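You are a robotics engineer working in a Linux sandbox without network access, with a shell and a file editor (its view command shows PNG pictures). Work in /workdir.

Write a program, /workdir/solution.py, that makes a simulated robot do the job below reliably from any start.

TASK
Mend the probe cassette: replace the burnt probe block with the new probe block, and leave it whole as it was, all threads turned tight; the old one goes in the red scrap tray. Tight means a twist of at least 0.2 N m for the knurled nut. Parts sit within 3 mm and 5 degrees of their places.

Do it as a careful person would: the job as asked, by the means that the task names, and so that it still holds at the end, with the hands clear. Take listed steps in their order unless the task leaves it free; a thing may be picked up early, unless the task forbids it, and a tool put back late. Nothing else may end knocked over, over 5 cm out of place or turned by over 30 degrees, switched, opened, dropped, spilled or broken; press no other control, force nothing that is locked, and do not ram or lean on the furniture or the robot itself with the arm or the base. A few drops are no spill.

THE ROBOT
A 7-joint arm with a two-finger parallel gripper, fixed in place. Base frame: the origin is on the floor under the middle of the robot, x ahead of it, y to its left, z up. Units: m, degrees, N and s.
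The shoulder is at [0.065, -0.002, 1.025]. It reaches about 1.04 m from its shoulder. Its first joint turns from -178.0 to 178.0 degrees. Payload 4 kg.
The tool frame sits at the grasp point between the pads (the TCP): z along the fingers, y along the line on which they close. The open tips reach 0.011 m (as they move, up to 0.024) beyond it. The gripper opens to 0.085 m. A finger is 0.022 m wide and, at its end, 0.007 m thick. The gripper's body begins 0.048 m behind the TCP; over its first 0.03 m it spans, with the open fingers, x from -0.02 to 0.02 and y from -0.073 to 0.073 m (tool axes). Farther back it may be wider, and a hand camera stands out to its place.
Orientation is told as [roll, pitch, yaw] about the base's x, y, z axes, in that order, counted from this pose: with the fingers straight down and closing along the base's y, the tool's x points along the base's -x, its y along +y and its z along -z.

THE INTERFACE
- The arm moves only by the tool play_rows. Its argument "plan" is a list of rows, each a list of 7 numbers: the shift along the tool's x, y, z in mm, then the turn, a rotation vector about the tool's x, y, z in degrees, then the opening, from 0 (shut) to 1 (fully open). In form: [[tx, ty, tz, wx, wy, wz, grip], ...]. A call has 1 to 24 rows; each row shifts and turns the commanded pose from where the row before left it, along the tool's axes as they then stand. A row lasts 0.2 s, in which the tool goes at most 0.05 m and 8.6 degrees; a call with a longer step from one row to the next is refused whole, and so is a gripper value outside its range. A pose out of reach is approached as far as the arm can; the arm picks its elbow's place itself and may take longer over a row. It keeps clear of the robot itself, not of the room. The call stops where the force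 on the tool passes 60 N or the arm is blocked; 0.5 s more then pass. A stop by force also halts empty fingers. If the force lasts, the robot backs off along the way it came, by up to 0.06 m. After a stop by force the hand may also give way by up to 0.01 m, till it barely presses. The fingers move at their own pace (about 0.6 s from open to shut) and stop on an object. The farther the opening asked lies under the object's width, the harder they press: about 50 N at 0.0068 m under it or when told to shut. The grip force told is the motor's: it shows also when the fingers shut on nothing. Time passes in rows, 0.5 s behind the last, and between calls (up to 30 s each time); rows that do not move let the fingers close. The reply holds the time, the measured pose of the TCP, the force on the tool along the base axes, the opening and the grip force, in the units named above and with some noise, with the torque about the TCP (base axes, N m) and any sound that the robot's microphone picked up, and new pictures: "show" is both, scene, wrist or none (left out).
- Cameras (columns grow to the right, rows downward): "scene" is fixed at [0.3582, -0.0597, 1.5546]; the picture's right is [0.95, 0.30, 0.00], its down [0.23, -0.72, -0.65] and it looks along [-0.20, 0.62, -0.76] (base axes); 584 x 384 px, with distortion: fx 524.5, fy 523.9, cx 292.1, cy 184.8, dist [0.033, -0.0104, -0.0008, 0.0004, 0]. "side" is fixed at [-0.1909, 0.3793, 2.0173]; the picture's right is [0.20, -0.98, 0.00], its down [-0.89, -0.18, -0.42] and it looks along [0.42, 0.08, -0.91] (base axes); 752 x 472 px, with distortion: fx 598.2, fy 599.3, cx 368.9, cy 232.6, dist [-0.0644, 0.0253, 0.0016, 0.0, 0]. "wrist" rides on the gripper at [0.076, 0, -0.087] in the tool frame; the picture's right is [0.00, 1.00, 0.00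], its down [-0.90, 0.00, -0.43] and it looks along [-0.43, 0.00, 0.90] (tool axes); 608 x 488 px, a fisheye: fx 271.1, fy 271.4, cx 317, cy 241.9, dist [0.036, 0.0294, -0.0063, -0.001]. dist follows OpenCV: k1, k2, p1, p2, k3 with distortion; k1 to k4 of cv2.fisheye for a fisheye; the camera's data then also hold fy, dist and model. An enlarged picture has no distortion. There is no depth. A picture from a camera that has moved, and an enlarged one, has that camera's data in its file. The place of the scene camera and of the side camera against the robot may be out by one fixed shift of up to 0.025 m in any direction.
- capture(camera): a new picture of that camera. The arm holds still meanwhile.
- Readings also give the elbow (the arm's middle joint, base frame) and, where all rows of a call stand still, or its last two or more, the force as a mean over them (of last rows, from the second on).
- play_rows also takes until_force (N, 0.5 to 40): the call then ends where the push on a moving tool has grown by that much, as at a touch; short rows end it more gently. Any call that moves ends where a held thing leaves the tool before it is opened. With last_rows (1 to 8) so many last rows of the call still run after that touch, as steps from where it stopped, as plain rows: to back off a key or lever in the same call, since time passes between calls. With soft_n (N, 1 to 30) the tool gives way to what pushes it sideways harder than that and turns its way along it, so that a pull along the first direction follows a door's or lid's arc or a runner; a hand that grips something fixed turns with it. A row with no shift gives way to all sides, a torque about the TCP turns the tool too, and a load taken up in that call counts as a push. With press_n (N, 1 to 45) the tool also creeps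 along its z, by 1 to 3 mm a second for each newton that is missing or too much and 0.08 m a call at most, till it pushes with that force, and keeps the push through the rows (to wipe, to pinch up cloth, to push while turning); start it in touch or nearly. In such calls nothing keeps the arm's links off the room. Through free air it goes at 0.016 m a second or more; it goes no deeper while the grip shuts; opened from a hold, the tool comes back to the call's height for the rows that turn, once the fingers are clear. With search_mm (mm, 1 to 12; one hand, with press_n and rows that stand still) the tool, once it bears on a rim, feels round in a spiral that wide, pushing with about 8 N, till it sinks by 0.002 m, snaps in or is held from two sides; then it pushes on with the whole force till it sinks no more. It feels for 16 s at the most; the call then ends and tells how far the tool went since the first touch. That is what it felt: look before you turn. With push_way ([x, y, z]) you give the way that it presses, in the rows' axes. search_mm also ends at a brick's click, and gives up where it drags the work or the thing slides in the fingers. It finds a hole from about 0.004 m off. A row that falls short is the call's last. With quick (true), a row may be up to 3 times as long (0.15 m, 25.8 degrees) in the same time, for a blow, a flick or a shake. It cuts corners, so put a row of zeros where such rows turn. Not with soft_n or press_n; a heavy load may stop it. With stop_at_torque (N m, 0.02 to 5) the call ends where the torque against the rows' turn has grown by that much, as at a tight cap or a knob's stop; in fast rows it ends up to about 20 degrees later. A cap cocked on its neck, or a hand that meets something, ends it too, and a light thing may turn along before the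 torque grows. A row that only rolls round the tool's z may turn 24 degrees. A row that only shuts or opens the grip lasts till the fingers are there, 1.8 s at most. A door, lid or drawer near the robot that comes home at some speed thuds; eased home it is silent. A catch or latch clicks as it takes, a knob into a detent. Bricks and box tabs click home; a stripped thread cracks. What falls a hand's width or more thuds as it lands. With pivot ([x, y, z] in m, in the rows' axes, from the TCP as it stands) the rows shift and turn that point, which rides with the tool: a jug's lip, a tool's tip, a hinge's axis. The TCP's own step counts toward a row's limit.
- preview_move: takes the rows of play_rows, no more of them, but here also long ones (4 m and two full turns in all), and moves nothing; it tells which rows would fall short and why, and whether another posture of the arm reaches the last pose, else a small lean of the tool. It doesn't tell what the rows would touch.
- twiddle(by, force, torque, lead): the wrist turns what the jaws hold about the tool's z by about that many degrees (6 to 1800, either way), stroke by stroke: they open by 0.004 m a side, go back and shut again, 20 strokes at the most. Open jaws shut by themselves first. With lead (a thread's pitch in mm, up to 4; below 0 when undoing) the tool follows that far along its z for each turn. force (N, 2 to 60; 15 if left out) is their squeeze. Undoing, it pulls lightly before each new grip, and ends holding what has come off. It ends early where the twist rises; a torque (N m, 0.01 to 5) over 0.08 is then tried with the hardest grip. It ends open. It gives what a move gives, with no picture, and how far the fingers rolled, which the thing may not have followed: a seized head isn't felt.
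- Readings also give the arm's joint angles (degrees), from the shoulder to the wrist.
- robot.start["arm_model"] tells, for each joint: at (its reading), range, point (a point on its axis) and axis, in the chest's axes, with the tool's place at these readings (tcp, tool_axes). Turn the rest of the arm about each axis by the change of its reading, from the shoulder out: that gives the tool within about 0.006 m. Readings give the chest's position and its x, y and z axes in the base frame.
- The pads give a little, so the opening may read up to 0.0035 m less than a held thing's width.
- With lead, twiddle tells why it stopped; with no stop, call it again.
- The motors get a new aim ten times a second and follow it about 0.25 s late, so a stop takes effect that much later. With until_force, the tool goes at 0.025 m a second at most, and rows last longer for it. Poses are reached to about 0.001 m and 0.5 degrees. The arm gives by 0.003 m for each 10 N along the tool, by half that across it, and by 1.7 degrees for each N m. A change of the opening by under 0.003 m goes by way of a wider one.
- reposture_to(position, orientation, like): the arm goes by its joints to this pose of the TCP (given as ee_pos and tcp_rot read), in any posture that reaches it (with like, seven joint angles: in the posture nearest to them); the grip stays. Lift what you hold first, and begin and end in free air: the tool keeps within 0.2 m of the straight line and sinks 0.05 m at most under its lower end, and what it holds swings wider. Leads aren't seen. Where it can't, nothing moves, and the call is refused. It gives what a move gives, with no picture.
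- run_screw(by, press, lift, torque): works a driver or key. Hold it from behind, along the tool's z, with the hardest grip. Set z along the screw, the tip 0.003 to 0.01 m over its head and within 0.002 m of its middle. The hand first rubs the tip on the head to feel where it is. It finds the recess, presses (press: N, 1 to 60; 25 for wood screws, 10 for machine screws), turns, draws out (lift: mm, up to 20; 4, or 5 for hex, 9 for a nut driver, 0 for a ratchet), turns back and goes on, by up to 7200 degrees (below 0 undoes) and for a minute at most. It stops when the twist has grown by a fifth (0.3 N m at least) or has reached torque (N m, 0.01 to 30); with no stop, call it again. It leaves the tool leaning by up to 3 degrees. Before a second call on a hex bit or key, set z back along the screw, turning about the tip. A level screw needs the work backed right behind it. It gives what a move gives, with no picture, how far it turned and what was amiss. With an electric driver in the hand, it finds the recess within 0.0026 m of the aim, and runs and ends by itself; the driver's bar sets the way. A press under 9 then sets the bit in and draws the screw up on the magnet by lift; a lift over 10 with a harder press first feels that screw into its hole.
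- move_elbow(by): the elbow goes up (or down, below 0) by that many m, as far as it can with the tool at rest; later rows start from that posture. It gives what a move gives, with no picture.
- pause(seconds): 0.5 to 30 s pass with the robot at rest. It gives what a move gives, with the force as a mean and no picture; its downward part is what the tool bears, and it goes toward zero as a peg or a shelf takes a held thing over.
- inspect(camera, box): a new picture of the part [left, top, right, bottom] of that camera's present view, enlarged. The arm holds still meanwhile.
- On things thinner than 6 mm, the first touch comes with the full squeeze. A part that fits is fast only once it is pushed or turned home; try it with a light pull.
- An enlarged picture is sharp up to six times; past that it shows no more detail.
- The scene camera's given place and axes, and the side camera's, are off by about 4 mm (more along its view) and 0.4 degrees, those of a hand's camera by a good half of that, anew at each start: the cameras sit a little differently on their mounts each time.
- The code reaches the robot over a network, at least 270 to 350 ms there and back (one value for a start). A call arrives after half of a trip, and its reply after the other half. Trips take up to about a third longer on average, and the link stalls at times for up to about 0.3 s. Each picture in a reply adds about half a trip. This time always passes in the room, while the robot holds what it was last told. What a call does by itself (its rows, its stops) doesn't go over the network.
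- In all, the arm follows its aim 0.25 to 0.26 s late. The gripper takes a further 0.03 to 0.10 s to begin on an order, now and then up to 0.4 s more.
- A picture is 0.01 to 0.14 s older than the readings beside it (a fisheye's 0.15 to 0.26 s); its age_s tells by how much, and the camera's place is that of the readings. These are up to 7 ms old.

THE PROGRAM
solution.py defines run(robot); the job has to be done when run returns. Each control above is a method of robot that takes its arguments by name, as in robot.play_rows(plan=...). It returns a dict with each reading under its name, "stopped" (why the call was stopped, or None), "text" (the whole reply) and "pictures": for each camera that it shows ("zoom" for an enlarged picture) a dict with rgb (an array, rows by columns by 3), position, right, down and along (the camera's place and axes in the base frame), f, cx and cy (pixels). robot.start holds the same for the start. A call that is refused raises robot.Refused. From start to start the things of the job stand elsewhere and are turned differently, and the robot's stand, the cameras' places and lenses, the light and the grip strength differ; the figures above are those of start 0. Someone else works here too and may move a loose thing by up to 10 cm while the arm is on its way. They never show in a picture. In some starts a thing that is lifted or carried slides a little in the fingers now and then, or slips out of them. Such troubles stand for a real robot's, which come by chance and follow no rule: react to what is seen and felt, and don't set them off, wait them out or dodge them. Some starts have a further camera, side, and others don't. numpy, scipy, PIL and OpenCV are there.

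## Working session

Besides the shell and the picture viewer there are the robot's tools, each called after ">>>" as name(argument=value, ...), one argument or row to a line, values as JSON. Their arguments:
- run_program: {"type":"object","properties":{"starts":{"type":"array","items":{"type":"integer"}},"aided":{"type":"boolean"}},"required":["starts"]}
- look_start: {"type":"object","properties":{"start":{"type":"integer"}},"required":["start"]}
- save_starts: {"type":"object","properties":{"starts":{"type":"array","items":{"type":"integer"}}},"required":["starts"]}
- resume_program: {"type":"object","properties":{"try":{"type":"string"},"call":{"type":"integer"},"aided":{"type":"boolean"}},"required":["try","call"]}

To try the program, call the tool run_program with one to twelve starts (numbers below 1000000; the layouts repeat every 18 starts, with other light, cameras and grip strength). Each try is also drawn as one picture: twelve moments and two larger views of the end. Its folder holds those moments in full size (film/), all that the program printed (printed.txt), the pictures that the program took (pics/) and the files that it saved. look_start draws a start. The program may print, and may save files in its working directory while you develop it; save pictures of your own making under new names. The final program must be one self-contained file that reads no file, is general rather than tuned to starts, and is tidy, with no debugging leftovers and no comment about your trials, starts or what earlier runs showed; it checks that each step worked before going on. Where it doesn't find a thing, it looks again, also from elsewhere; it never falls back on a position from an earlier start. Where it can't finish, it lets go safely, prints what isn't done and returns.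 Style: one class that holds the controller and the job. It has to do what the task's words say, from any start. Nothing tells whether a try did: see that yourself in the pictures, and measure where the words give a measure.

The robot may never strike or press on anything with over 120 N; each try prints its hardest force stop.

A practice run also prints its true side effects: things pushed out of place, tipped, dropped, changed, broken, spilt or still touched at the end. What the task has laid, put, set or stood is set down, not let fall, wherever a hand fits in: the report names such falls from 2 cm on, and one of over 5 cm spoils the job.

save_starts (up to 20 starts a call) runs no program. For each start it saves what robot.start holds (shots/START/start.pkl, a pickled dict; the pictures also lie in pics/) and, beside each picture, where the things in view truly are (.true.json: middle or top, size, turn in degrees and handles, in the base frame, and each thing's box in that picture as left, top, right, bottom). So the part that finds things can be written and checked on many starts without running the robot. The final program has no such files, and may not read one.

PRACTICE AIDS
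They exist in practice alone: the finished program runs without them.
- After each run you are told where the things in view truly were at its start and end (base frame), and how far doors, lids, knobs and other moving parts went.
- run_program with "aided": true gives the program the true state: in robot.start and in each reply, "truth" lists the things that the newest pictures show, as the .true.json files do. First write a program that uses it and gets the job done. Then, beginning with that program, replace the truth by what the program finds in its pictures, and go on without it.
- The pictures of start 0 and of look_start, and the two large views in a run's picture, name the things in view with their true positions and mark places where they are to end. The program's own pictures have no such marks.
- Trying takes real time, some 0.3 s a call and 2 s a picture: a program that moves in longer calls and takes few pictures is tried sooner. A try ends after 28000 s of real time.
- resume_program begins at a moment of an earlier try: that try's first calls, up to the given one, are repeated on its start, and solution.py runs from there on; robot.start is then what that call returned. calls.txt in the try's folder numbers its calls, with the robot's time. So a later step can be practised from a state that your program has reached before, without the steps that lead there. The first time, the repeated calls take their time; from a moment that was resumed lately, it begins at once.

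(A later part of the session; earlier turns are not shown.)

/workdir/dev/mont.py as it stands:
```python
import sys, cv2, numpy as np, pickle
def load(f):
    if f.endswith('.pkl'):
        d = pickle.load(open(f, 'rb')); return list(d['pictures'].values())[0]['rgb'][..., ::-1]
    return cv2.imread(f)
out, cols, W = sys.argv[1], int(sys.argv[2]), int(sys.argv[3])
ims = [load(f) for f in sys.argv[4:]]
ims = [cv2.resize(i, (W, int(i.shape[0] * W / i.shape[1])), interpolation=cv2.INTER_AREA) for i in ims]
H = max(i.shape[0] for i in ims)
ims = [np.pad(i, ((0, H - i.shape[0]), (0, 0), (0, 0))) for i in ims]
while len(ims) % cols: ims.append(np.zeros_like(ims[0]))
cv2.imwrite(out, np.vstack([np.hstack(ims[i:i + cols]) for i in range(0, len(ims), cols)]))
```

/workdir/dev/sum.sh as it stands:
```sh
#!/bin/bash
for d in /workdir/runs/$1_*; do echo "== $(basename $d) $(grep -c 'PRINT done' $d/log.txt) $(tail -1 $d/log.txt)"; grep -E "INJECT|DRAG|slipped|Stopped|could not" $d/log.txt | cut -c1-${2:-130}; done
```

>>> run_program(
  starts=[0,2,4,5,6,7,8,10,11,12,14,15],
  aided=true,
)

```text
start 0: the program ran to its end; ended at 1505 s after 802 calls; force stops 0; side effects: none; picture: runs/018_start0/film.png
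truly, at the start (base frame, m): probe block middle [0.206, 0.554, 0.775], turned -45.0 degrees; probe block middle [0.257, 0.503, 0.775], turned -45.0 degrees; new probe block middle [0.105, 0.618, 0.761], turned 115.0 degrees; retainer plate middle [0.232, 0.529, 0.782], turned -45.0 degrees; guide plate middle [0.232, 0.529, 0.793], turned -45.0 degrees; knurled nut middle [0.18, 0.581, 0.799], turned -45.0 degrees; knurled nut middle [0.284, 0.477, 0.799], turned -45.0 degrees; burnt probe block middle [0.232, 0.529, 0.775], turned -45.0 degrees; red scrap tray top [0.444, 0.444, 0.744], turned -45.0 degrees
truly, at the end (base frame, m): probe block middle [0.207, 0.554, 0.775], turned -45.0 degrees; probe block middle [0.258, 0.503, 0.775], turned -45.0 degrees; new probe block middle [0.232, 0.529, 0.775], turned 135.0 degrees; retainer plate middle [0.232, 0.529, 0.782], turned -45.0 degrees; guide plate middle [0.232, 0.529, 0.793], turned -45.0 degrees; knurled nut middle [0.18, 0.581, 0.799], turned 175.0 degrees; knurled nut middle [0.284, 0.477, 0.799], turned 147.0 degrees; burnt probe block middle [0.446, 0.446, 0.765], turned -135.0 degrees; red scrap tray top [0.444, 0.444, 0.744], turned -45.0 degrees; scrap tray middle [0.444, 0.444, 0.752], turned -45.0 degrees; leaflet middle [0.467, 0.757, 0.873], turned -30.0 degrees; power relay middle [0.674, 0.2, 0.757], turned -55.0 degrees; power relay middle [0.723, 0.25, 0.757], turned -50.0 degrees; relay kit tray middle [0.759, 0.221, 0.746], turned -45.0 degrees; relay guard middle [0.81, 0.272, 0.76], turned -43.0 degrees
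the knurled nut slipped out of the fingers
the guide plate slipped out of the fingers
the retainer plate slipped out of the fingers
the guide plate slipped out of the fingers
the guide plate slipped out of the fingers
the knurled nut slipped out of the fingers
the knurled nut slipped out of the fingers

start 2: the program ran to its end; ended at 1328 s after 651 calls; force stops 0; side effects: none; picture: runs/018_start2/film.png
truly, at the start (base frame, m): probe block middle [0.277, 0.625, 0.775], turned -45.0 degrees; probe block middle [0.328, 0.574, 0.775], turned -45.0 degrees; new probe block middle [0.129, 0.638, 0.761], turned -113.0 degrees; retainer plate middle [0.303, 0.6, 0.782], turned -45.0 degrees; guide plate middle [0.303, 0.6, 0.793], turned -45.0 degrees; knurled nut middle [0.25, 0.652, 0.799], turned -45.0 degrees; knurled nut middle [0.355, 0.547, 0.799], turned -45.0 degrees; burnt probe block middle [0.303, 0.6, 0.775], turned -45.0 degrees; red scrap tray top [0.515, 0.515, 0.744], turned -45.0 degrees
truly, at the end (base frame, m): probe block middle [0.277, 0.625, 0.775], turned -45.0 degrees; probe block middle [0.328, 0.574, 0.775], turned -45.0 degrees; new probe block middle [0.302, 0.6, 0.775], turned -44.0 degrees; retainer plate middle [0.302, 0.6, 0.782], turned -45.0 degrees; guide plate middle [0.303, 0.599, 0.793], turned -45.0 degrees; knurled nut middle [0.25, 0.652, 0.799], turned 54.0 degrees; knurled nut middle [0.355, 0.547, 0.799], turned 176.0 degrees; burnt probe block middle [0.516, 0.516, 0.765], turned -135.0 degrees; red scrap tray top [0.515, 0.515, 0.744], turned -45.0 degrees; scrap tray middle [0.515, 0.515, 0.752], turned -45.0 degrees; leaflet middle [0.501, 0.789, 0.873], turned -45.0 degrees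; power relay middle [0.745, 0.271, 0.757], turned -55.0 degrees; power relay middle [0.794, 0.32, 0.757], turned -50.0 degrees; relay kit tray middle [0.829, 0.292, 0.746], turned -45.0 degrees; relay guard middle [0.88, 0.343, 0.76], turned -43.0 degrees
the guide plate slipped out of the fingers
the retainer plate slipped out of the fingers
the guide plate slipped out of the fingers
the guide plate slipped out of the fingers

start 4: the program ran to its end; ended at 1351 s after 709 calls; force stops 0; side effects: none; picture: runs/018_start4/film.png
truly, at the start (base frame, m): probe block middle [0.313, 0.519, 0.775], turned -45.0 degrees; probe block middle [0.363, 0.468, 0.775], turned -45.0 degrees; new probe block middle [0.435, 0.642, 0.761], turned 75.0 degrees; retainer plate middle [0.338, 0.494, 0.782], turned -45.0 degrees; guide plate middle [0.338, 0.494, 0.793], turned -45.0 degrees; knurled nut middle [0.286, 0.546, 0.799], turned -45.0 degrees; knurled nut middle [0.39, 0.441, 0.799], turned -45.0 degrees; burnt probe block middle [0.338, 0.494, 0.775], turned -45.0 degrees; red scrap tray top [0.55, 0.409, 0.744], turned -45.0 degrees; scrap tray middle [0.55, 0.409, 0.752], turned -45.0 degrees
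truly, at the end (base frame, m): probe block middle [0.312, 0.519, 0.775], turned -45.0 degrees; probe block middle [0.363, 0.468, 0.775], turned -45.0 degrees; new probe block middle [0.338, 0.493, 0.775], turned 135.0 degrees; retainer plate middle [0.337, 0.493, 0.782], turned -45.0 degrees; guide plate middle [0.337, 0.494, 0.793], turned -45.0 degrees; knurled nut middle [0.286, 0.546, 0.799], turned -36.0 degrees; knurled nut middle [0.39, 0.441, 0.799], turned 53.0 degrees; burnt probe block middle [0.55, 0.41, 0.765], turned -45.0 degrees; red scrap tray top [0.55, 0.409, 0.744], turned -45.0 degrees; scrap tray middle [0.55, 0.409, 0.752], turned -45.0 degrees; leaflet middle [0.581, 0.745, 0.873], turned -48.0 degrees; power relay middle [0.78, 0.165, 0.757], turned -55.0 degrees; power relay middle [0.829, 0.214, 0.757], turned -50.0 degrees; relay kit tray middle [0.865, 0.186, 0.746], turned -45.0 degrees; relay guard middle [0.916, 0.237, 0.76], turned -43.0 degrees
the knurled nut slipped out of the fingers
the guide plate slipped out of the fingers
the retainer plate slipped out of the fingers
the burnt probe block slipped out of the fingers
the knurled nut slipped out of the fingers

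start 5: the program ran to its end; ended at 526 s after 261 calls; force stops 0; side effects: none; picture: runs/018_start5/film.png
truly, at the start (base frame, m): probe block middle [0.206, 0.554, 0.775], turned -45.0 degrees; probe block middle [0.257, 0.503, 0.775], turned -45.0 degrees; new probe block middle [0.243, 0.72, 0.761], turned -170.0 degrees; retainer plate middle [0.232, 0.529, 0.782], turned -45.0 degrees; guide plate middle [0.232, 0.529, 0.793], turned -45.0 degrees; knurled nut middle [0.18, 0.581, 0.799], turned -45.0 degrees; knurled nut middle [0.284, 0.477, 0.799], turned -45.0 degrees; burnt probe block middle [0.232, 0.529, 0.775], turned -45.0 degrees; red scrap tray top [0.444, 0.444, 0.744], turned -45.0 degrees
truly, at the end (base frame, m): probe block middle [0.207, 0.555, 0.775], turned -45.0 degrees; probe block middle [0.258, 0.504, 0.775], turned -45.0 degrees; new probe block middle [0.243, 0.72, 0.761], turned -170.0 degrees; retainer plate middle [0.282, 0.579, 0.744], turned -45.0 degrees; guide plate middle [0.111, 0.426, 0.747], turned -45.0 degrees; knurled nut middle [0.08, 0.601, 0.749], turned 75.0 degrees; knurled nut middle [0.336, 0.377, 0.749], turned 75.0 degrees; burnt probe block middle [0.232, 0.529, 0.775], turned -45.0 degrees; red scrap tray top [0.444, 0.444, 0.744], turned -45.0 degrees; leaflet middle [0.438, 0.728, 0.873], turned -45.0 degrees; scrap tray middle [0.444, 0.444, 0.752], turned -45.0 degrees
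the guide plate slipped out of the fingers
the retainer plate slipped out of the fingers
Stopped: there is no place for the retainer plate. Not done: take the retainer plate off; tell the burnt block; put the burnt block in the tray; seat the new block; put the retainer plate back; put the guide plate back; tighten the first nut; tighten the second nut; check the whole.

start 6: the program ran to its end; ended at 1095 s after 569 calls; force stops 0; side effects: none; picture: runs/018_start6/film.png
truly, at the start (base frame, m): probe block middle [0.277, 0.554, 0.775], turned -45.0 degrees; probe block middle [0.328, 0.503, 0.775], turned -45.0 degrees; new probe block middle [0.348, 0.663, 0.761], turned 114.0 degrees; retainer plate middle [0.303, 0.529, 0.782], turned -45.0 degrees; guide plate middle [0.303, 0.529, 0.793], turned -45.0 degrees; knurled nut middle [0.25, 0.581, 0.799], turned -45.0 degrees; knurled nut middle [0.355, 0.477, 0.799], turned -45.0 degrees; burnt probe block middle [0.303, 0.529, 0.775], turned -45.0 degrees; red scrap tray top [0.515, 0.444, 0.744], turned -45.0 degrees; scrap tray middle [0.515, 0.444, 0.752], turned -45.0 degrees; power relay middle [0.745, 0.2, 0.757], turned -55.0 degrees; power relay middle [0.794, 0.25, 0.757], turned -50.0 degrees
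truly, at the end (base frame, m): probe block middle [0.278, 0.555, 0.775], turned -45.0 degrees; probe block middle [0.328, 0.503, 0.775], turned -45.0 degrees; new probe block middle [0.303, 0.529, 0.775], turned 135.0 degrees; retainer plate middle [0.304, 0.529, 0.782], turned -45.0 degrees; guide plate middle [0.303, 0.529, 0.793], turned -45.0 degrees; knurled nut middle [0.25, 0.581, 0.799], turned 53.0 degrees; knurled nut middle [0.355, 0.477, 0.799], turned 141.0 degrees; burnt probe block middle [0.516, 0.446, 0.765], turned -134.0 degrees; red scrap tray top [0.515, 0.444, 0.744], turned -45.0 degrees; scrap tray middle [0.515, 0.444, 0.752], turned -45.0 degrees; leaflet middle [0.517, 0.748, 0.873], turned -52.0 degrees; power relay middle [0.745, 0.2, 0.757], turned -55.0 degrees; power relay middle [0.794, 0.25, 0.757], turned -50.0 degrees; relay kit tray middle [0.829, 0.221, 0.746], turned -45.0 degrees; relay guard middle [0.88, 0.272, 0.76], turned -43.0 degrees
the retainer plate slipped out of the fingers

start 7: the program ran to its end; ended at 866 s after 532 calls; force stops 0; side effects: none; picture: runs/018_start7/film.png
truly, at the start (base frame, m): probe block middle [0.348, 0.554, 0.775], turned -45.0 degrees; probe block middle [0.399, 0.503, 0.775], turned -45.0 degrees; new probe block middle [0.333, 0.481, 0.761], turned 141.0 degrees; retainer plate middle [0.373, 0.529, 0.782], turned -45.0 degrees; guide plate middle [0.373, 0.529, 0.793], turned -45.0 degrees; knurled nut middle [0.321, 0.581, 0.799], turned -45.0 degrees; knurled nut middle [0.426, 0.477, 0.799], turned -45.0 degrees; burnt probe block middle [0.373, 0.529, 0.775], turned -45.0 degrees; red scrap tray top [0.585, 0.444, 0.744], turned -45.0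 degrees
truly, at the end (base frame, m): probe block middle [0.348, 0.554, 0.775], turned -45.0 degrees; probe block middle [0.399, 0.503, 0.775], turned -45.0 degrees; new probe block middle [0.373, 0.529, 0.775], turned 134.0 degrees; retainer plate middle [0.158, 0.542, 0.746], turned -50.0 degrees; guide plate middle [0.251, 0.426, 0.747], turned -45.0 degrees; knurled nut middle [0.205, 0.568, 0.749], turned -135.0 degrees; knurled nut middle [0.479, 0.346, 0.749], turned 75.0 degrees; burnt probe block middle [0.587, 0.446, 0.765], turned -135.0 degrees; red scrap tray top [0.585, 0.444, 0.744], turned -45.0 degrees; thumb nut middle [0.091, 0.942, 0.753], turned -45.0 degrees; scrap tray middle [0.585, 0.444, 0.752], turned -45.0 degrees; leaflet middle [0.58, 0.724, 0.873], turned -51.0 degrees
the knurled nut slipped out of the fingers
the retainer plate slipped out of the fingers
Stopped: the retainer plate does not get in its place. Not done: put the retainer plate back; put the guide plate back; tighten the first nut; tighten the second nut; check the whole.

start 8: the program ran to its end; ended at 1178 s after 626 calls; force stops 0; side effects: none; picture: runs/018_start8/film.png
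truly, at the start (base frame, m): probe block middle [0.488, 0.296, 0.775], turned -90.0 degrees; probe block middle [0.488, 0.224, 0.775], turned -90.0 degrees; new probe block middle [0.443, 0.413, 0.761], turned -52.0 degrees; retainer plate middle [0.488, 0.26, 0.782], turned -90.0 degrees; guide plate middle [0.488, 0.26, 0.793], turned -90.0 degrees; knurled nut middle [0.488, 0.334, 0.799], turned -90.0 degrees; knurled nut middle [0.488, 0.186, 0.799], turned -90.0 degrees; burnt probe block middle [0.488, 0.26, 0.775], turned -90.0 degrees; red scrap tray top [0.578, 0.05, 0.744], turned -90.0 degrees
truly, at the end (base frame, m): probe block middle [0.488, 0.296, 0.775], turned -90.0 degrees; probe block middle [0.488, 0.224, 0.775], turned -90.0 degrees; new probe block middle [0.488, 0.26, 0.775], turned -90.0 degrees; retainer plate middle [0.488, 0.26, 0.782], turned -90.0 degrees; guide plate middle [0.488, 0.26, 0.793], turned -89.0 degrees; knurled nut middle [0.488, 0.334, 0.799], turned -22.0 degrees; knurled nut middle [0.488, 0.186, 0.799], turned 132.0 degrees; burnt probe block middle [0.579, 0.049, 0.765], turned -90.0 degrees; red scrap tray top [0.578, 0.05, 0.744], turned -90.0 degrees; scrap tray middle [0.578, 0.05, 0.752], turned -90.0 degrees; leaflet middle [0.79, 0.266, 0.873], turned -97.0 degrees; power relay middle [0.568, -0.285, 0.757], turned -100.0 degrees; power relay middle [0.638, -0.285, 0.757], turned -95.0 degrees; relay kit tray middle [0.643, -0.33, 0.746], turned -90.0 degrees; relay guard middle [0.715, -0.33, 0.76], turned -88.0 degrees
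the burnt probe block slipped out of the fingers
the retainer plate slipped out of the fingers
the guide plate slipped out of the fingers

start 10: the program ran to its end; ended at 1109 s after 571 calls; force stops 0; side effects: none; picture: runs/018_start10/film.png
truly, at the start (base frame, m): probe block middle [0.206, 0.554, 0.775], turned -45.0 degrees; probe block middle [0.257, 0.503, 0.775], turned -45.0 degrees; new probe block middle [0.295, 0.646, 0.761], turned -165.0 degrees; retainer plate middle [0.232, 0.529, 0.782], turned -45.0 degrees; guide plate middle [0.232, 0.529, 0.793], turned -45.0 degrees; knurled nut middle [0.18, 0.581, 0.799], turned -45.0 degrees; knurled nut middle [0.284, 0.477, 0.799], turned -45.0 degrees; burnt probe block middle [0.232, 0.529, 0.775], turned -45.0 degrees; red scrap tray top [0.444, 0.444, 0.744], turned -45.0 degrees
truly, at the end (base frame, m): probe block middle [0.206, 0.554, 0.775], turned -45.0 degrees; probe block middle [0.257, 0.503, 0.775], turned -45.0 degrees; new probe block middle [0.231, 0.529, 0.775], turned -45.0 degrees; retainer plate middle [0.231, 0.529, 0.782], turned -45.0 degrees; guide plate middle [0.231, 0.529, 0.793], turned -45.0 degrees; knurled nut middle [0.18, 0.581, 0.799], turned 25.0 degrees; knurled nut middle [0.284, 0.477, 0.799], turned 172.0 degrees; burnt probe block middle [0.445, 0.445, 0.765], turned -135.0 degrees; red scrap tray top [0.444, 0.444, 0.744], turned -45.0 degrees; scrap tray middle [0.444, 0.444, 0.752], turned -45.0 degrees; leaflet middle [0.444, 0.733, 0.873], turned -41.0 degrees; power relay middle [0.674, 0.2, 0.757], turned -55.0 degrees; power relay middle [0.723, 0.25, 0.757], turned -50.0 degrees; relay kit tray middle [0.759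, 0.221, 0.746], turned -45.0 degrees; relay guard middle [0.81, 0.272, 0.76], turned -43.0 degrees
the retainer plate slipped out of the fingers
the guide plate slipped out of the fingers

start 11: the program ran to its end; ended at 531 s after 277 calls; force stops 0; side effects: none; picture: runs/018_start11/film.png
truly, at the start (base frame, m): probe block middle [0.488, 0.096, 0.775], turned -90.0 degrees; probe block middle [0.488, 0.024, 0.775], turned -90.0 degrees; new probe block middle [0.628, 0.099, 0.761], turned -76.0 degrees; retainer plate middle [0.488, 0.06, 0.782], turned -90.0 degrees; guide plate middle [0.488, 0.06, 0.793], turned -90.0 degrees; knurled nut middle [0.488, 0.134, 0.799], turned -90.0 degrees; knurled nut middle [0.488, -0.014, 0.799], turned -90.0 degrees; burnt probe block middle [0.488, 0.06, 0.775], turned -90.0 degrees; red scrap tray top [0.578, -0.15, 0.744], turned -90.0 degrees; power relay middle [0.568, -0.485, 0.757], turned -100.0 degrees; scrap tray middle [0.578, -0.15, 0.752], turned -90.0 degrees
truly, at the end (base frame, m): probe block middle [0.488, 0.096, 0.775], turned -90.0 degrees; probe block middle [0.488, 0.024, 0.775], turned -90.0 degrees; new probe block middle [0.488, 0.06, 0.775], turned 90.0 degrees; retainer plate middle [0.591, 0.229, 0.744], turned -90.0 degrees; guide plate middle [0.383, 0.278, 0.747], turned -90.0 degrees; knurled nut middle [0.48, 0.244, 0.749], turned 165.0 degrees; knurled nut middle [0.448, -0.124, 0.749], turned 135.0 degrees; burnt probe block middle [0.58, -0.15, 0.765], turned 150.0 degrees; red scrap tray top [0.578, -0.15, 0.744], turned -90.0 degrees; leaflet middle [0.804, 0.061, 0.873], turned -96.0 degrees; thumb nut middle [0.58, 0.552, 0.753],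 turned -90.0 degrees; thumb nut middle [0.67, 0.552, 0.753], turned -90.0 degrees; scrap tray middle [0.578, -0.15, 0.752], turned -90.0 degrees; cage parts tray middle [0.628, 0.595, 0.746], turned -90.0 degrees; load resistor middle [0.608, 0.615, 0.755], turned -84.0 degrees; load resistor middle [0.55, 0.615, 0.755], turned -96.0 degrees
Stopped: there is no place for the retainer plate. Not done: put the retainer plate back; put the guide plate back; tighten the first nut; tighten the second nut; check the whole.

start 12: the program ran to its end; ended at 1203 s after 612 calls; force stops 0; side effects: none; picture: runs/018_start12/film.png
truly, at the start (base frame, m): probe block middle [0.419, 0.554, 0.775], turned -45.0 degrees; probe block middle [0.47, 0.503, 0.775], turned -45.0 degrees; new probe block middle [0.26, 0.614, 0.761], turned -36.0 degrees; retainer plate middle [0.444, 0.529, 0.782], turned -45.0 degrees; guide plate middle [0.444, 0.529, 0.793], turned -45.0 degrees; knurled nut middle [0.392, 0.581, 0.799], turned -45.0 degrees; knurled nut middle [0.496, 0.477, 0.799], turned -45.0 degrees; burnt probe block middle [0.444, 0.529, 0.775], turned -45.0 degrees; red scrap tray top [0.656, 0.444, 0.744], turned -45.0 degrees
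truly, at the end (base frame, m): probe block middle [0.419, 0.555, 0.775], turned -45.0 degrees; probe block middle [0.47, 0.504, 0.775], turned -45.0 degrees; new probe block middle [0.444, 0.529, 0.775], turned -45.0 degrees; retainer plate middle [0.444, 0.53, 0.782], turned -45.0 degrees; guide plate middle [0.444, 0.53, 0.793], turned -45.0 degrees; knurled nut middle [0.392, 0.581, 0.799], turned 178.0 degrees; knurled nut middle [0.496, 0.477, 0.799], turned 149.0 degrees; burnt probe block middle [0.656, 0.444, 0.765], turned 75.0 degrees; red scrap tray top [0.656, 0.444, 0.744], turned -45.0 degrees; scrap tray middle [0.656, 0.444, 0.752], turned -45.0 degrees; leaflet middle [0.634, 0.719, 0.873], turned -47.0 degrees; power relay middle [0.886, 0.2, 0.757], turned -55.0 degrees; power relay middle [0.936, 0.25, 0.757], turned -50.0 degrees; relay kit tray middle [0.971, 0.221, 0.746], turned -45.0 degrees; relay guard middle [1.022, 0.272, 0.76], turned -43.0 degrees
the guide plate slipped out of the fingers
the guide plate slipped out of the fingers
the retainer plate slipped out of the fingers

start 14: the program ran to its end; ended at 562 s after 285 calls; force stops 0; side effects: none; picture: runs/018_start14/film.png
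truly, at the start (base frame, m): probe block middle [0.277, 0.625, 0.775], turned -45.0 degrees; probe block middle [0.328, 0.574, 0.775], turned -45.0 degrees; new probe block middle [0.401, 0.453, 0.761], turned 131.0 degrees; retainer plate middle [0.303, 0.6, 0.782], turned -45.0 degrees; guide plate middle [0.303, 0.6, 0.793], turned -45.0 degrees; knurled nut middle [0.25, 0.652, 0.799], turned -45.0 degrees; knurled nut middle [0.355, 0.547, 0.799], turned -45.0 degrees; burnt probe block middle [0.303, 0.6, 0.775], turned -45.0 degrees; red scrap tray top [0.515, 0.515, 0.744], turned -45.0 degrees
truly, at the end (base frame, m): probe block middle [0.277, 0.625, 0.775], turned -45.0 degrees; probe block middle [0.328, 0.574, 0.775], turned -45.0 degrees; new probe block middle [0.302, 0.6, 0.775], turned 135.0 degrees; retainer plate middle [0.104, 0.579, 0.746], turned -46.0 degrees; guide plate middle [0.22, 0.46, 0.747], turned -45.0 degrees; knurled nut middle [0.166, 0.576, 0.749], turned -135.0 degrees; knurled nut middle [0.311, 0.448, 0.749], turned -165.0 degrees; burnt probe block middle [0.516, 0.516, 0.765], turned -135.0 degrees; red scrap tray top [0.515, 0.515, 0.744], turned -45.0 degrees; thumb nut middle [0.02, 1.013, 0.753], turned -45.0 degrees; scrap tray middle [0.515, 0.515, 0.752], turned -45.0 degrees
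the guide plate slipped out of the fingers
the retainer plate slipped out of the fingers
Stopped: there is no place for the retainer plate. Not done: put the retainer plate back; put the guide plate back; tighten the first nut; tighten the second nut; check the whole.

start 15: the program ran to its end; ended at 712 s after 356 calls; force stops 0; side effects: probe nut on the floor; picture: runs/018_start15/film.png
truly, at the start (base frame, m): probe block middle [0.313, 0.59, 0.775], turned -45.0 degrees; probe block middle [0.363, 0.539, 0.775], turned -45.0 degrees; new probe block middle [0.234, 0.559, 0.761], turned 180.0 degrees; retainer plate middle [0.338, 0.564, 0.782], turned -45.0 degrees; guide plate middle [0.338, 0.564, 0.793], turned -45.0 degrees; knurled nut middle [0.286, 0.617, 0.799], turned -45.0 degrees; knurled nut middle [0.39, 0.512, 0.799], turned -45.0 degrees; burnt probe block middle [0.338, 0.564, 0.775], turned -45.0 degrees; red scrap tray top [0.55, 0.479, 0.744], turned -45.0 degrees
truly, at the end (base frame, m): probe block middle [0.313, 0.59, 0.775], turned -45.0 degrees; probe block middle [0.364, 0.539, 0.775], turned -45.0 degrees; new probe block middle [0.234, 0.559, 0.761], turned 180.0 degrees; retainer plate middle [0.338, 0.564, 0.782], turned -45.0 degrees; guide plate middle [0.338, 0.565, 0.793], turned -45.0 degrees; knurled nut middle [-0.759, 1.409, 0.013], turned 84.0 degrees; knurled nut middle [0.442, 0.411, 0.749], turned 75.0 degrees; burnt probe block middle [0.338, 0.564, 0.775], turned -45.0 degrees; red scrap tray top [0.55, 0.479, 0.744], turned -45.0 degrees; scrap tray middle [0.55, 0.479, 0.752], turned -45.0 degrees; leaflet middle [0.573, 0.812, 0.873], turned -41.0 degrees
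the knurled nut slipped out of the fingers
Stopped: the knurled nut is not to be found. Not done: take the second nut off; take the guide plate off; take the retainer plate off; tell the burnt block; put the burnt block in the tray; seat the new block; put the retainer plate back; put the guide plate back; tighten the first nut; tighten the second nut; check the whole.
```

```bash
cd /workdir; dev/sum.sh 018; for s in 5 11; do echo "=== $s"; tail -22 runs/018_start$s/log.txt | cut -c1-220; done
```

```text
== 018_start0 13  1505.0 #802 END real 1644
  324.7 #127 INJECT knurled nut from [82. 24. 62.] 5/19
  328.7 #129 PRINT the knurled nut slipped out of the fingers
  399.8 #176 PRINT the guide plate slipped out of the fingers
  686.1 #354 INJECT retainer plate from [-90.  83.  34.] 16/39
  689.7 #356 PRINT the retainer plate slipped out of the fingers
  836.8 #444 PRINT the guide plate slipped out of the fingers
  877.4 #471 INJECT guide plate from [-1. 70. 39.] 11/21
  881.2 #473 PRINT the guide plate slipped out of the fingers
  971.9 #531 INJECT knurled nut from [-114.   13.   49.] 12/20
  975.7 #533 PRINT the knurled nut slipped out of the fingers
 1017.6 #563 PRINT the knurled nut slipped out of the fingers
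== 018_start10 13  1108.8 #571 END real 1240
  552.9 #280 INJECT retainer plate from [251. 110.  14.] 8/16
  556.6 #282 PRINT the retainer plate slipped out of the fingers
  655.5 #347 INJECT guide plate from [-102.  113.   14.] 14/28
  659.1 #349 PRINT the guide plate slipped out of the fingers
== 018_start11 8   531.0 #277 END real 652
  522.7 #273 PRINT Stopped: there is no place for the retainer plate. Not done: put the retainer plate back; put the guide plate b
== 018_start12 13  1202.9 #612 END real 1335
  353.3 #150 PRINT the guide plate slipped out of the fingers
  397.2 #178 INJECT guide plate from [-16.  89.  14.] 15/24
  400.9 #180 PRINT the guide plate slipped out of the fingers
  442.0 #207 INJECT retainer plate from [-1. 39. 62.] 6/28
  445.6 #209 PRINT the retainer plate slipped out of the fingers
== 018_start14 8   562.0 #285 END real 678
  364.6 #157 INJECT guide plate from [-41. 157.  14.] 25/28
  368.5 #159 PRINT the guide plate slipped out of the fingers
  411.0 #186 INJECT retainer plate from [127. 152.  22.] 31/39
  414.6 #188 PRINT the retainer plate slipped out of the fingers
  554.2 #281 PRINT Stopped: there is no place for the retainer plate. Not done: put the retainer plate back; put the guide plate b
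== 018_start15 2   712.4 #356 END real 846
  340.0 #143 INJECT knurled nut from [85. 18. 67.] 4/24
  343.8 #145 PRINT the knurled nut slipped out of the fingers
  709.8 #354 PRINT Stopped: the knurled nut is not to be found. Not done: take the second nut off; take the guide plate off; take 
== 018_start2 13  1327.9 #651 END real 1412
  383.2 #158 INJECT guide plate from [-27.  85.  23.] 16/26
  387.4 #160 PRINT the guide plate slipped out of the fingers
  610.8 #286 INJECT retainer plate from [-200.  138.   19.] 21/33
  614.5 #288 PRINT the retainer plate slipped out of the fingers
  783.3 #386 PRINT the guide plate slipped out of the fingers
  833.5 #416 PRINT the guide plate slipped out of the fingers
== 018_start4 13  1351.0 #709 END real 1436
  331.9 #139 INJECT knurled nut from [118.  21.  15.] 11/20
  335.6 #141 PRINT the knurled nut slipped out of the fingers
  419.0 #196 INJECT guide plate from [-21. 121.  14.] 21/23
  422.7 #198 PRINT the guide plate slipped out of the fingers
  466.1 #225 INJECT retainer plate from [-19. -97.  15.] 20/22
  469.6 #227 PRINT the retainer plate slipped out of the fingers
  520.4 #260 INJECT burnt probe block from [-57. -76.  28.] 17/38
  524.1 #262 PRINT the burnt probe block slipped out of the fingers
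  896.7 #480 INJECT knurled nut from [-114.   12.   54.] 13/20
  900.5 #482 PRINT the knurled nut slipped out of the fingers
== 018_start5 4   525.6 #261 END real 673
  390.8 #172 INJECT guide plate from [-1. 48. 60.] 7/22
  394.5 #174 PRINT the guide plate slipped out of the fingers
  476.0 #228 INJECT retainer plate from [ -0. -70.  28.] 11/21
  479.8 #230 PRINT the retainer plate slipped out of the fingers
  517.3 #257 PRINT Stopped: there is no place for the retainer plate. Not done: take the retainer plate off; tell the burnt block;
== 018_start6 13  1094.4 #569 END real 1218
  564.2 #288 INJECT retainer plate from [262. 121.  14.] 10/16
  567.9 #290 PRINT the retainer plate slipped out of the fingers
== 018_start7 8   865.9 #532 END real 956
  195.1 #86 INJECT knurled nut from [-137.   19.   14.] 14/23
  198.9 #88 PRINT the knurled nut slipped out of the fingers
  470.5 #233 INJECT retainer plate from [162. 136.  22.] 34/47
  474.1 #235 PRINT the retainer plate slipped out of the fingers
  863.0 #530 PRINT Stopped: the retainer plate does not get in its place. Not done: put the retainer plate back; put the guide pla
== 018_start8 13  1178.2 #626 END real 1299
  456.4 #226 INJECT burnt probe block from [-101.  -80.   29.] 23/38
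  460.0 #228 PRINT the burnt probe block slipped out of the fingers
  589.1 #314 INJECT retainer plate from [-54.  89.  14.] 2/19
  592.8 #316 PRINT the retainer plate slipped out of the fingers
  687.7 #377 INJECT guide plate from [169.  57.  27.] 36/46
  691.5 #379 PRINT the guide plate slipped out of the fingers
=== 5
  471.6 #227 GOAL retainer plate aside [319.9 584.9 740.1] yaw 135.0 tilt 0.0 rel [ -22.62 -101.83] lean 0 twist 68 strain 0.3 0.0s
  476.0 #228 INJECT retainer plate from [ -0. -70.  28.] 11/21
  479.8 #230 PRINT the retainer plate slipped out of the fingers
  479.8 #230   carry False 0.0s
  479.8 #230 SEEK retainer plate
  488.9 #237   see ov35 retainer plate ok s 0.99 c 0.95 n 519 2.0s [282.0 579.0 740.1] yaw -45.0 tilt 1.1 centre [281.98 578.96 744.1 ] TRUE [282. 579. 744.] -45.0 0
  488.9 #237      kept [281.9 579.0 740.1] yaw 135.1 tilt 0.0 centre [281.89 579.01 744.08]
  494.8 #240   see ov36 retainer plate ok s 1.00 c 0.94 n 11 0.2s [281.7 578.7 739.8] yaw 135.1 tilt 0.6 centre [281.75 578.73 743.82] TRUE [282. 579. 744.] -45.0 0
  494.8 #240      kept [281.7 578.8 740.1] yaw 135.1 tilt 0.0 centre [281.71 578.8  744.08]
  494.8 #241 GRIP retainer plate -> aside: w 22 open 30 cost 20.00 lean 0 twist -23 strain 0.0 0.1s
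  499.6 #245   see ov37 retainer plate ok s 0.99 c 0.85 n 11 0.2s [281.5 578.8 739.9] yaw 135.1 tilt 0.5 centre [281.46 578.76 743.95] TRUE [282. 579. 744.] -45.0 0
  499.6 #245      kept [281.5 578.7 740.1] yaw 135.1 tilt 0.0 centre [281.53 578.74 744.08]
  505.6 #248    play 4 {'until_force': 4} tcp [293.5 565.7 765.5] F [0.1, 0.4, 0.5] Tz 0.01 w 0.0298 0.1 STOP stopped in row 4: the force on the tool changed by as much as was asked; the commanded pose now lies on the ro
  511.4 #254   see ov38 retainer plate ok s 1.00 c 0.90 n 52 0.4s [281.0 578.3 740.0] yaw 135.0 tilt 0.0 centre [281.03 578.25 744.05] TRUE [281. 579. 744.] -45.0 0
  511.4 #254   load True tcp-in-part [-17.99  -0.99  25.95] z [ -0.    0.2 -57.3] y [-57.3  -0.   -0. ] centre [281.11 578.2  744.08]
  515.9 #255    play 12 {'until_force': 12} tcp [295.1 566.9 800.1] F [-0.4, 0.1, -1.3] Tz 0.03 w 0.0222 47.2  
  515.9 #255   pick True width 0.0222 47.2
  517.3 #257   see ov39 retainer plate ok s 0.99 c 0.89 n 52 0.4s [281.5 579.1 773.6] yaw 135.0 tilt 0.4 centre [281.51 579.05 777.61] TRUE [282. 579. 778.] -45.0 0
  517.3 #257   load True tcp-in-part [-18.    -1.    25.97] z [ -0.    0.2 -57.3] y [-57.3  -0.   -0. ] centre [281.6  579.   777.66]
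  517.3 #257 PRINT Stopped: there is no place for the retainer plate. Not done: take the retainer plate off; tell the burnt block; put the burnt block in the tray; seat the new block; put the retainer plate back; put the
  521.4 #258    play 15 {'until_force': 4} tcp [295.5 566.6 766. ] F [-0.3, -0.3, 0.6] Tz -0.01 w 0.0222 47.6 STOP stopped in row 11: the force on the tool changed by as much as was asked; the commanded pose now lies on 
  525.6 #261 END real 673
=== 11
  485.5 #245   carry True 0.0s
  486.6 #246    play 1 {'until_force': 4} tcp [487.2  61.2 798.2] F [0.0, -0.4, 0.3] Tz -0.03 w 0.0321 37.6  
  488.0 #248   see ov39 new probe block ok s 0.88 c 0.79 n 52 0.3s [487.7 60.6 765.3] yaw -89.7 tilt 0.7 centre [487.46  60.57 786.81] TRUE [487.  61. 786.] 90.0 1
  488.0 #248   load True tcp-in-part [-0.88 -0.3  33.23] z [ -1.02  -0.   -57.29] y [-0.  57.3 -0. ] centre [487.48  60.35 786.47]
  496.0 #253    play 14 {'until_force': 4} tcp [487.5  60.5 787.4] F [-0.4, 0.3, -0.2] Tz -0.03 w 0.0321 38.1 STOP stopped in row 11: the force on the tool changed by as much as was asked; the commanded pose now lies on 
  496.0 #253   set_down True in its place off [ 0.38 -0.21 -0.07]
  501.5 #258   see ov40 new probe block ok s 0.87 c 0.83 n 11 0.1s [487.8 60.7 756.0] yaw -89.9 tilt 0.7 centre [487.82  60.96 777.49] TRUE [488.  60. 775.] 90.0 0
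  501.5 #258      kept [487.8 60.3 754.2] yaw -89.8 tilt 0.0 centre [487.82  60.28 775.74]
  501.5 #258 PRINT done: seat the new block
  501.5 #258 GRIP retainer plate -> in its place: w 22 open 30 cost 20.00 lean 0 twist -22 strain 0.0 0.0s
  507.2 #262   see ov41 retainer plate ok s 0.99 c 0.88 n 11 0.2s [591.9 228.4 740.2] yaw 90.2 tilt 0.5 centre [591.88 228.42 744.23] TRUE [592. 228. 744.] -90.0 0
  507.2 #262      kept [591.9 228.4 740.2] yaw 90.2 tilt 0.0 centre [591.86 228.4  744.24]
  514.4 #267    play 4 {'until_force': 4} tcp [592.3 210.3 765.9] F [-0.4, -1.1, -0.1] Tz -0.01 w 0.031 0.0  
  517.0 #270   see ov42 retainer plate ok s 1.00 c 0.84 n 52 0.4s [591.6 228.7 740.2] yaw 90.3 tilt 0.2 centre [591.57 228.69 744.17] TRUE [592. 228. 744.] -90.0 0
  517.0 #270   load True tcp-in-part [-17.92  -0.88  25.89] z [  0.   -0.2 -57.3] y [-57.3   0.   -0. ] centre [591.59 228.56 744.24]
  521.3 #271    play 12 {'until_force': 12} tcp [591.7 210.2 800.5] F [-0.9, -0.5, -0.3] Tz 0.03 w 0.0225 44.8  
  521.3 #271   pick True width 0.0225 44.8
  522.7 #273   see ov43 retainer plate ok s 0.99 c 0.81 n 52 0.4s [590.8 228.3 774.2] yaw 90.3 tilt 0.3 centre [590.77 228.29 778.22] TRUE [591. 228. 778.] -90.0 0
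  522.7 #273   load True tcp-in-part [-17.95  -0.88  25.89] z [  0.   -0.2 -57.3] y [-57.3   0.   -0. ] centre [590.79 228.09 778.24]
  522.7 #273 PRINT Stopped: there is no place for the retainer plate. Not done: put the retainer plate back; put the guide plate back; tighten the first nut; tighten the second nut; check the whole.
  527.0 #274    play 15 {'until_force': 4} tcp [592.1 211.6 765.9] F [-0.3, 0.1, 0.4] Tz -0.02 w 0.0225 44.6 STOP stopped in row 11: the force on the tool changed by as much as was asked; the commanded pose now lies on t
  531.0 #277 END real 652
```

```bash
cd /workdir; for s in 14 7; do echo "=== $s"; grep -n -A28 "INJECT retainer" runs/018_start$s/log.txt | cut -c1-220; done; python dev/mont.py /tmp/m.png 2 900 runs/018_start{5,11,14,7}/chart.png
```

```text
=== 14
107:  411.0 #186 INJECT retainer plate from [127. 152.  22.] 31/39
108-  414.6 #188 PRINT the retainer plate slipped out of the fingers
109-  414.6 #188   carry False 0.1s
110-  414.6 #188 SEEK retainer plate
111-  420.3 #193   see ov28 retainer plate ok s 0.99 c 0.96 n 168 1.4s [105.2 582.8 741.7] yaw 134.1 tilt 1.3 centre [105.2  582.9  745.68] TRUE [105. 583. 746.] -46.0 1
112-  420.3 #193      kept [105.4 582.5 739.7] yaw 134.1 tilt 0.0 centre [105.39 582.53 743.72]
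113-  426.2 #196   see ov29 retainer plate ok s 0.99 c 0.95 n 11 0.2s [105.4 582.9 741.6] yaw 134.2 tilt 1.5 centre [105.35 583.02 745.58] TRUE [105. 583. 746.] -46.0 1
114-  426.2 #196      kept [105.4 582.7 739.7] yaw 134.1 tilt 0.0 centre [105.39 582.67 743.72]
115-  426.2 #197 PRINT done: take the retainer plate off
116-  431.6 #200 EXAM cassette [302.4 599.3 739.7] yaw 134.8 tilt 0.0 0.0
117-  431.6 #200 PRINT done: tell the burnt block
118-  431.6 #200 GRIP burnt probe block -> in the scrap tray: w 32 open 46 cost 0.00 lean 0 twist 66 strain 0.3 0.1s
119-  435.3 #204   see ov30 burnt probe block ok s 0.82 c 0.68 n 11 0.1s [302.2 600.2 755.6] yaw 134.8 tilt 0.4 centre [302.23 600.1  777.13] TRUE [303. 600. 775.] -45.0 0
120-  435.3 #204      kept [302.8 599.5 753.7] yaw 134.8 tilt 0.0 centre [302.81 599.46 775.22]
121-  444.2 #209    play 13 {'until_force': 4} tcp [302.4 600.5 786.2] F [-0.7, 0.6, -0.4] Tz 0.02 w 0.0462 0.0  
122-  450.9 #216   see ov31 burnt probe block ok s 0.84 c 0.61 n 52 0.3s [303.3 599.1 753.4] yaw 134.5 tilt 0.6 centre [303.31 599.36 774.87] TRUE [303. 600. 775.] -45.0 0
123-  450.9 #216   load True tcp-in-part [ 0.27 -0.25 33.48] z [  0.   -0.  -57.3] y [ -0.  -57.3   0. ] centre [303.12 599.63 775.22]
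124-  453.9 #217    play 6 {'until_force': 12} tcp [302.7 600.1 802.6] F [-0.6, 0.5, -0.9] Tz -0.03 w 0.0321 45.6  
125-  453.9 #217   pick True width 0.0321 45.6
126-  455.4 #219   see ov32 burnt probe block ok s 0.87 c 0.69 n 52 0.3s [303.1 599.0 768.5] yaw 134.2 tilt 1.1 centre [302.96 599.38 789.96] TRUE [302. 600. 791.] -45.0 0
127-  455.4 #219   load True tcp-in-part [ 0.5  -0.32 33.85] z [  0.92  -0.   -57.29] y [  0.  -57.3   0. ] centre [302.96 599.38 789.96]
128-  455.4 #219 GOAL burnt probe block in the scrap tray [514.7 514.9 743.7] yaw 44.7 tilt 0.0 rel [-209.52  -91.  ] lean 1 twist -4 strain 0.1 0.0s
129-  466.0 #221   carry True 0.1s
130-  467.5 #223   see ov33 scrap tray ok s 0.87 c 0.97 n 11 0.1s [514.6 514.6 739.9] yaw 44.8 tilt 0.6 centre [514.51 514.51 752.16] TRUE [515. 515. 752.] -45.0 0
131-  467.5 #223      kept [514.5 514.5 739.7] yaw 44.8 tilt 0.0 centre [514.53 514.53 751.97]
132-  469.1 #224    play 1 {'until_force': 4} tcp [515.3 515.  807.8] F [1.1, -0.2, -0.3] Tz 0.01 w 0.0321 45.3  
133-  470.5 #226   see ov34 burnt probe block ok s 0.83 c 0.64 n 52 0.3s [514.6 515.1 774.2] yaw 44.3 tilt 0.5 centre [514.6  514.87 795.65] TRUE [516. 515. 797.] -135.0 1
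134-  470.5 #226   load True tcp-in-part [ 0.5  -0.27 33.88] z [  0.92   0.   -57.29] y [  0.  -57.3   0. ] centre [514.75 514.94 795.92]
135-  475.9 #227    play 18 {'until_force': 4} tcp [515.5 515.4 777.5] F [-0.3, 0.2, 0.2] Tz 0.02 w 0.0321 44.9 STOP stopped in row 18: the force on the tool changed by as much as was asked; the commanded pose now lies o
=== 7
128:  470.5 #233 INJECT retainer plate from [162. 136.  22.] 34/47
129-  474.1 #235 PRINT the retainer plate slipped out of the fingers
130-  474.1 #235   carry False 0.1s
131-  474.1 #235 SEEK retainer plate
132-  482.8 #242   see ov33 retainer plate ok s 1.00 c 0.96 n 168 1.3s [162.3 547.4 742.5] yaw -45.4 tilt 1.2 centre [162.32 547.48 746.51] TRUE [162. 547. 746.] -45.0 2
133-  482.8 #242      kept [162.5 546.9 739.6] yaw 134.5 tilt 0.0 centre [162.49 546.93 743.61]
134-  488.0 #245   see ov34 retainer plate ok s 0.99 c 0.95 n 11 0.2s [162.2 547.3 741.8] yaw 134.7 tilt 2.0 centre [162.2  547.43 745.8 ] TRUE [162. 547. 746.] -45.0 2
135-  488.0 #245      kept [162.1 547.0 739.6] yaw 134.5 tilt 0.0 centre [162.13 547.05 743.61]
136-  488.0 #246 PRINT done: take the retainer plate off
137-  493.3 #249 EXAM cassette [373.4 529.0 739.6] yaw 135.1 tilt 0.0 0.0
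138-  493.3 #249 PRINT done: tell the burnt block
139-  493.3 #249 GRIP burnt probe block -> in the scrap tray: w 32 open 46 cost 0.00 lean 0 twist 75 strain 0.4 0.1s
140-  497.1 #253   see ov35 burnt probe block ok s 0.85 c 0.68 n 11 0.1s [373.1 529.0 755.6] yaw 134.8 tilt 1.0 centre [373.33 529.25 777.08] TRUE [374. 529. 775.] -45.0 0
141-  497.1 #253      kept [374.0 528.6 753.6] yaw 135.3 tilt 0.0 centre [373.97 528.63 775.11]
142-  507.1 #259    play 13 {'until_force': 4} tcp [373.8 527.8 786.5] F [0.1, 0.0, 0.0] Tz -0.06 w 0.046 0.1  
143-  511.8 #264   see ov36 burnt probe block ok s 0.78 c 0.65 n 52 0.3s [374.6 528.8 753.9] yaw 135.2 tilt 0.6 centre [374.38 528.8  775.37] TRUE [374. 529. 775.] -45.0 0
144-  511.8 #264   load True tcp-in-part [ 0.21  0.46 33.29] z [  0.1   0.  -57.3] y [  0.  -57.3  -0. ] centre [374.51 528.7  775.11]
145-  514.8 #265    play 6 {'until_force': 12} tcp [373.6 527.6 802.7] F [0.4, -0.7, 0.9] Tz 0.0 w 0.0321 33.0  
146-  514.8 #265   pick True width 0.0321 33.0
147-  516.2 #267   see ov37 burnt probe block ok s 0.85 c 0.70 n 52 0.3s [374.7 527.4 769.0] yaw 135.4 tilt 1.5 centre [374.16 527.51 790.45] TRUE [373. 528. 791.] -45.0 0
148-  516.2 #267   load True tcp-in-part [ 0.21  0.41 33.29] z [  0.1   0.  -57.3] y [  0.  -57.3  -0. ] centre [374.07 527.67 790.42]
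149-  516.2 #267 GOAL burnt probe block in the scrap tray [585.4 443.9 743.6] yaw 45.0 tilt 0.0 rel [-210.24  -89.51] lean 0 twist 4 strain 0.0 0.0s
150-  526.9 #269   carry True 0.1s
151-  528.2 #271   see ov38 scrap tray ok s 0.86 c 0.96 n 11 0.1s [585.4 443.9 739.6] yaw 45.1 tilt 0.6 centre [585.26 443.8  751.81] TRUE [585. 444. 752.] -45.0 0
152-  528.2 #271      kept [585.4 443.9 739.6] yaw 45.1 tilt 0.0 centre [585.37 443.87 751.86]
153-  529.9 #272    play 1 {'until_force': 4} tcp [586.3 444.6 808.1] F [0.1, 1.0, -0.2] Tz -0.02 w 0.0321 33.2  
154-  531.4 #274   see ov39 burnt probe block ok s 0.83 c 0.65 n 52 0.3s [585.6 444.0 774.4] yaw 45.3 tilt 0.8 centre [585.7  444.3  795.91] TRUE [586. 446. 797.] -135.0 0
155-  531.4 #274   load True tcp-in-part [ 0.56  0.52 33.8 ] z [  0.81   0.   -57.29] y [ -0.  -57.3  -0. ] centre [585.7  444.3  795.91]
156-  536.8 #275    play 18 {'until_force': 4} tcp [586.4 445.8 776.6] F [0.9, 0.4, 0.1] Tz 0.01 w 0.0321 33.7 STOP stopped in row 18: the force on the tool changed by as much as was asked; the commanded pose now lies on
```

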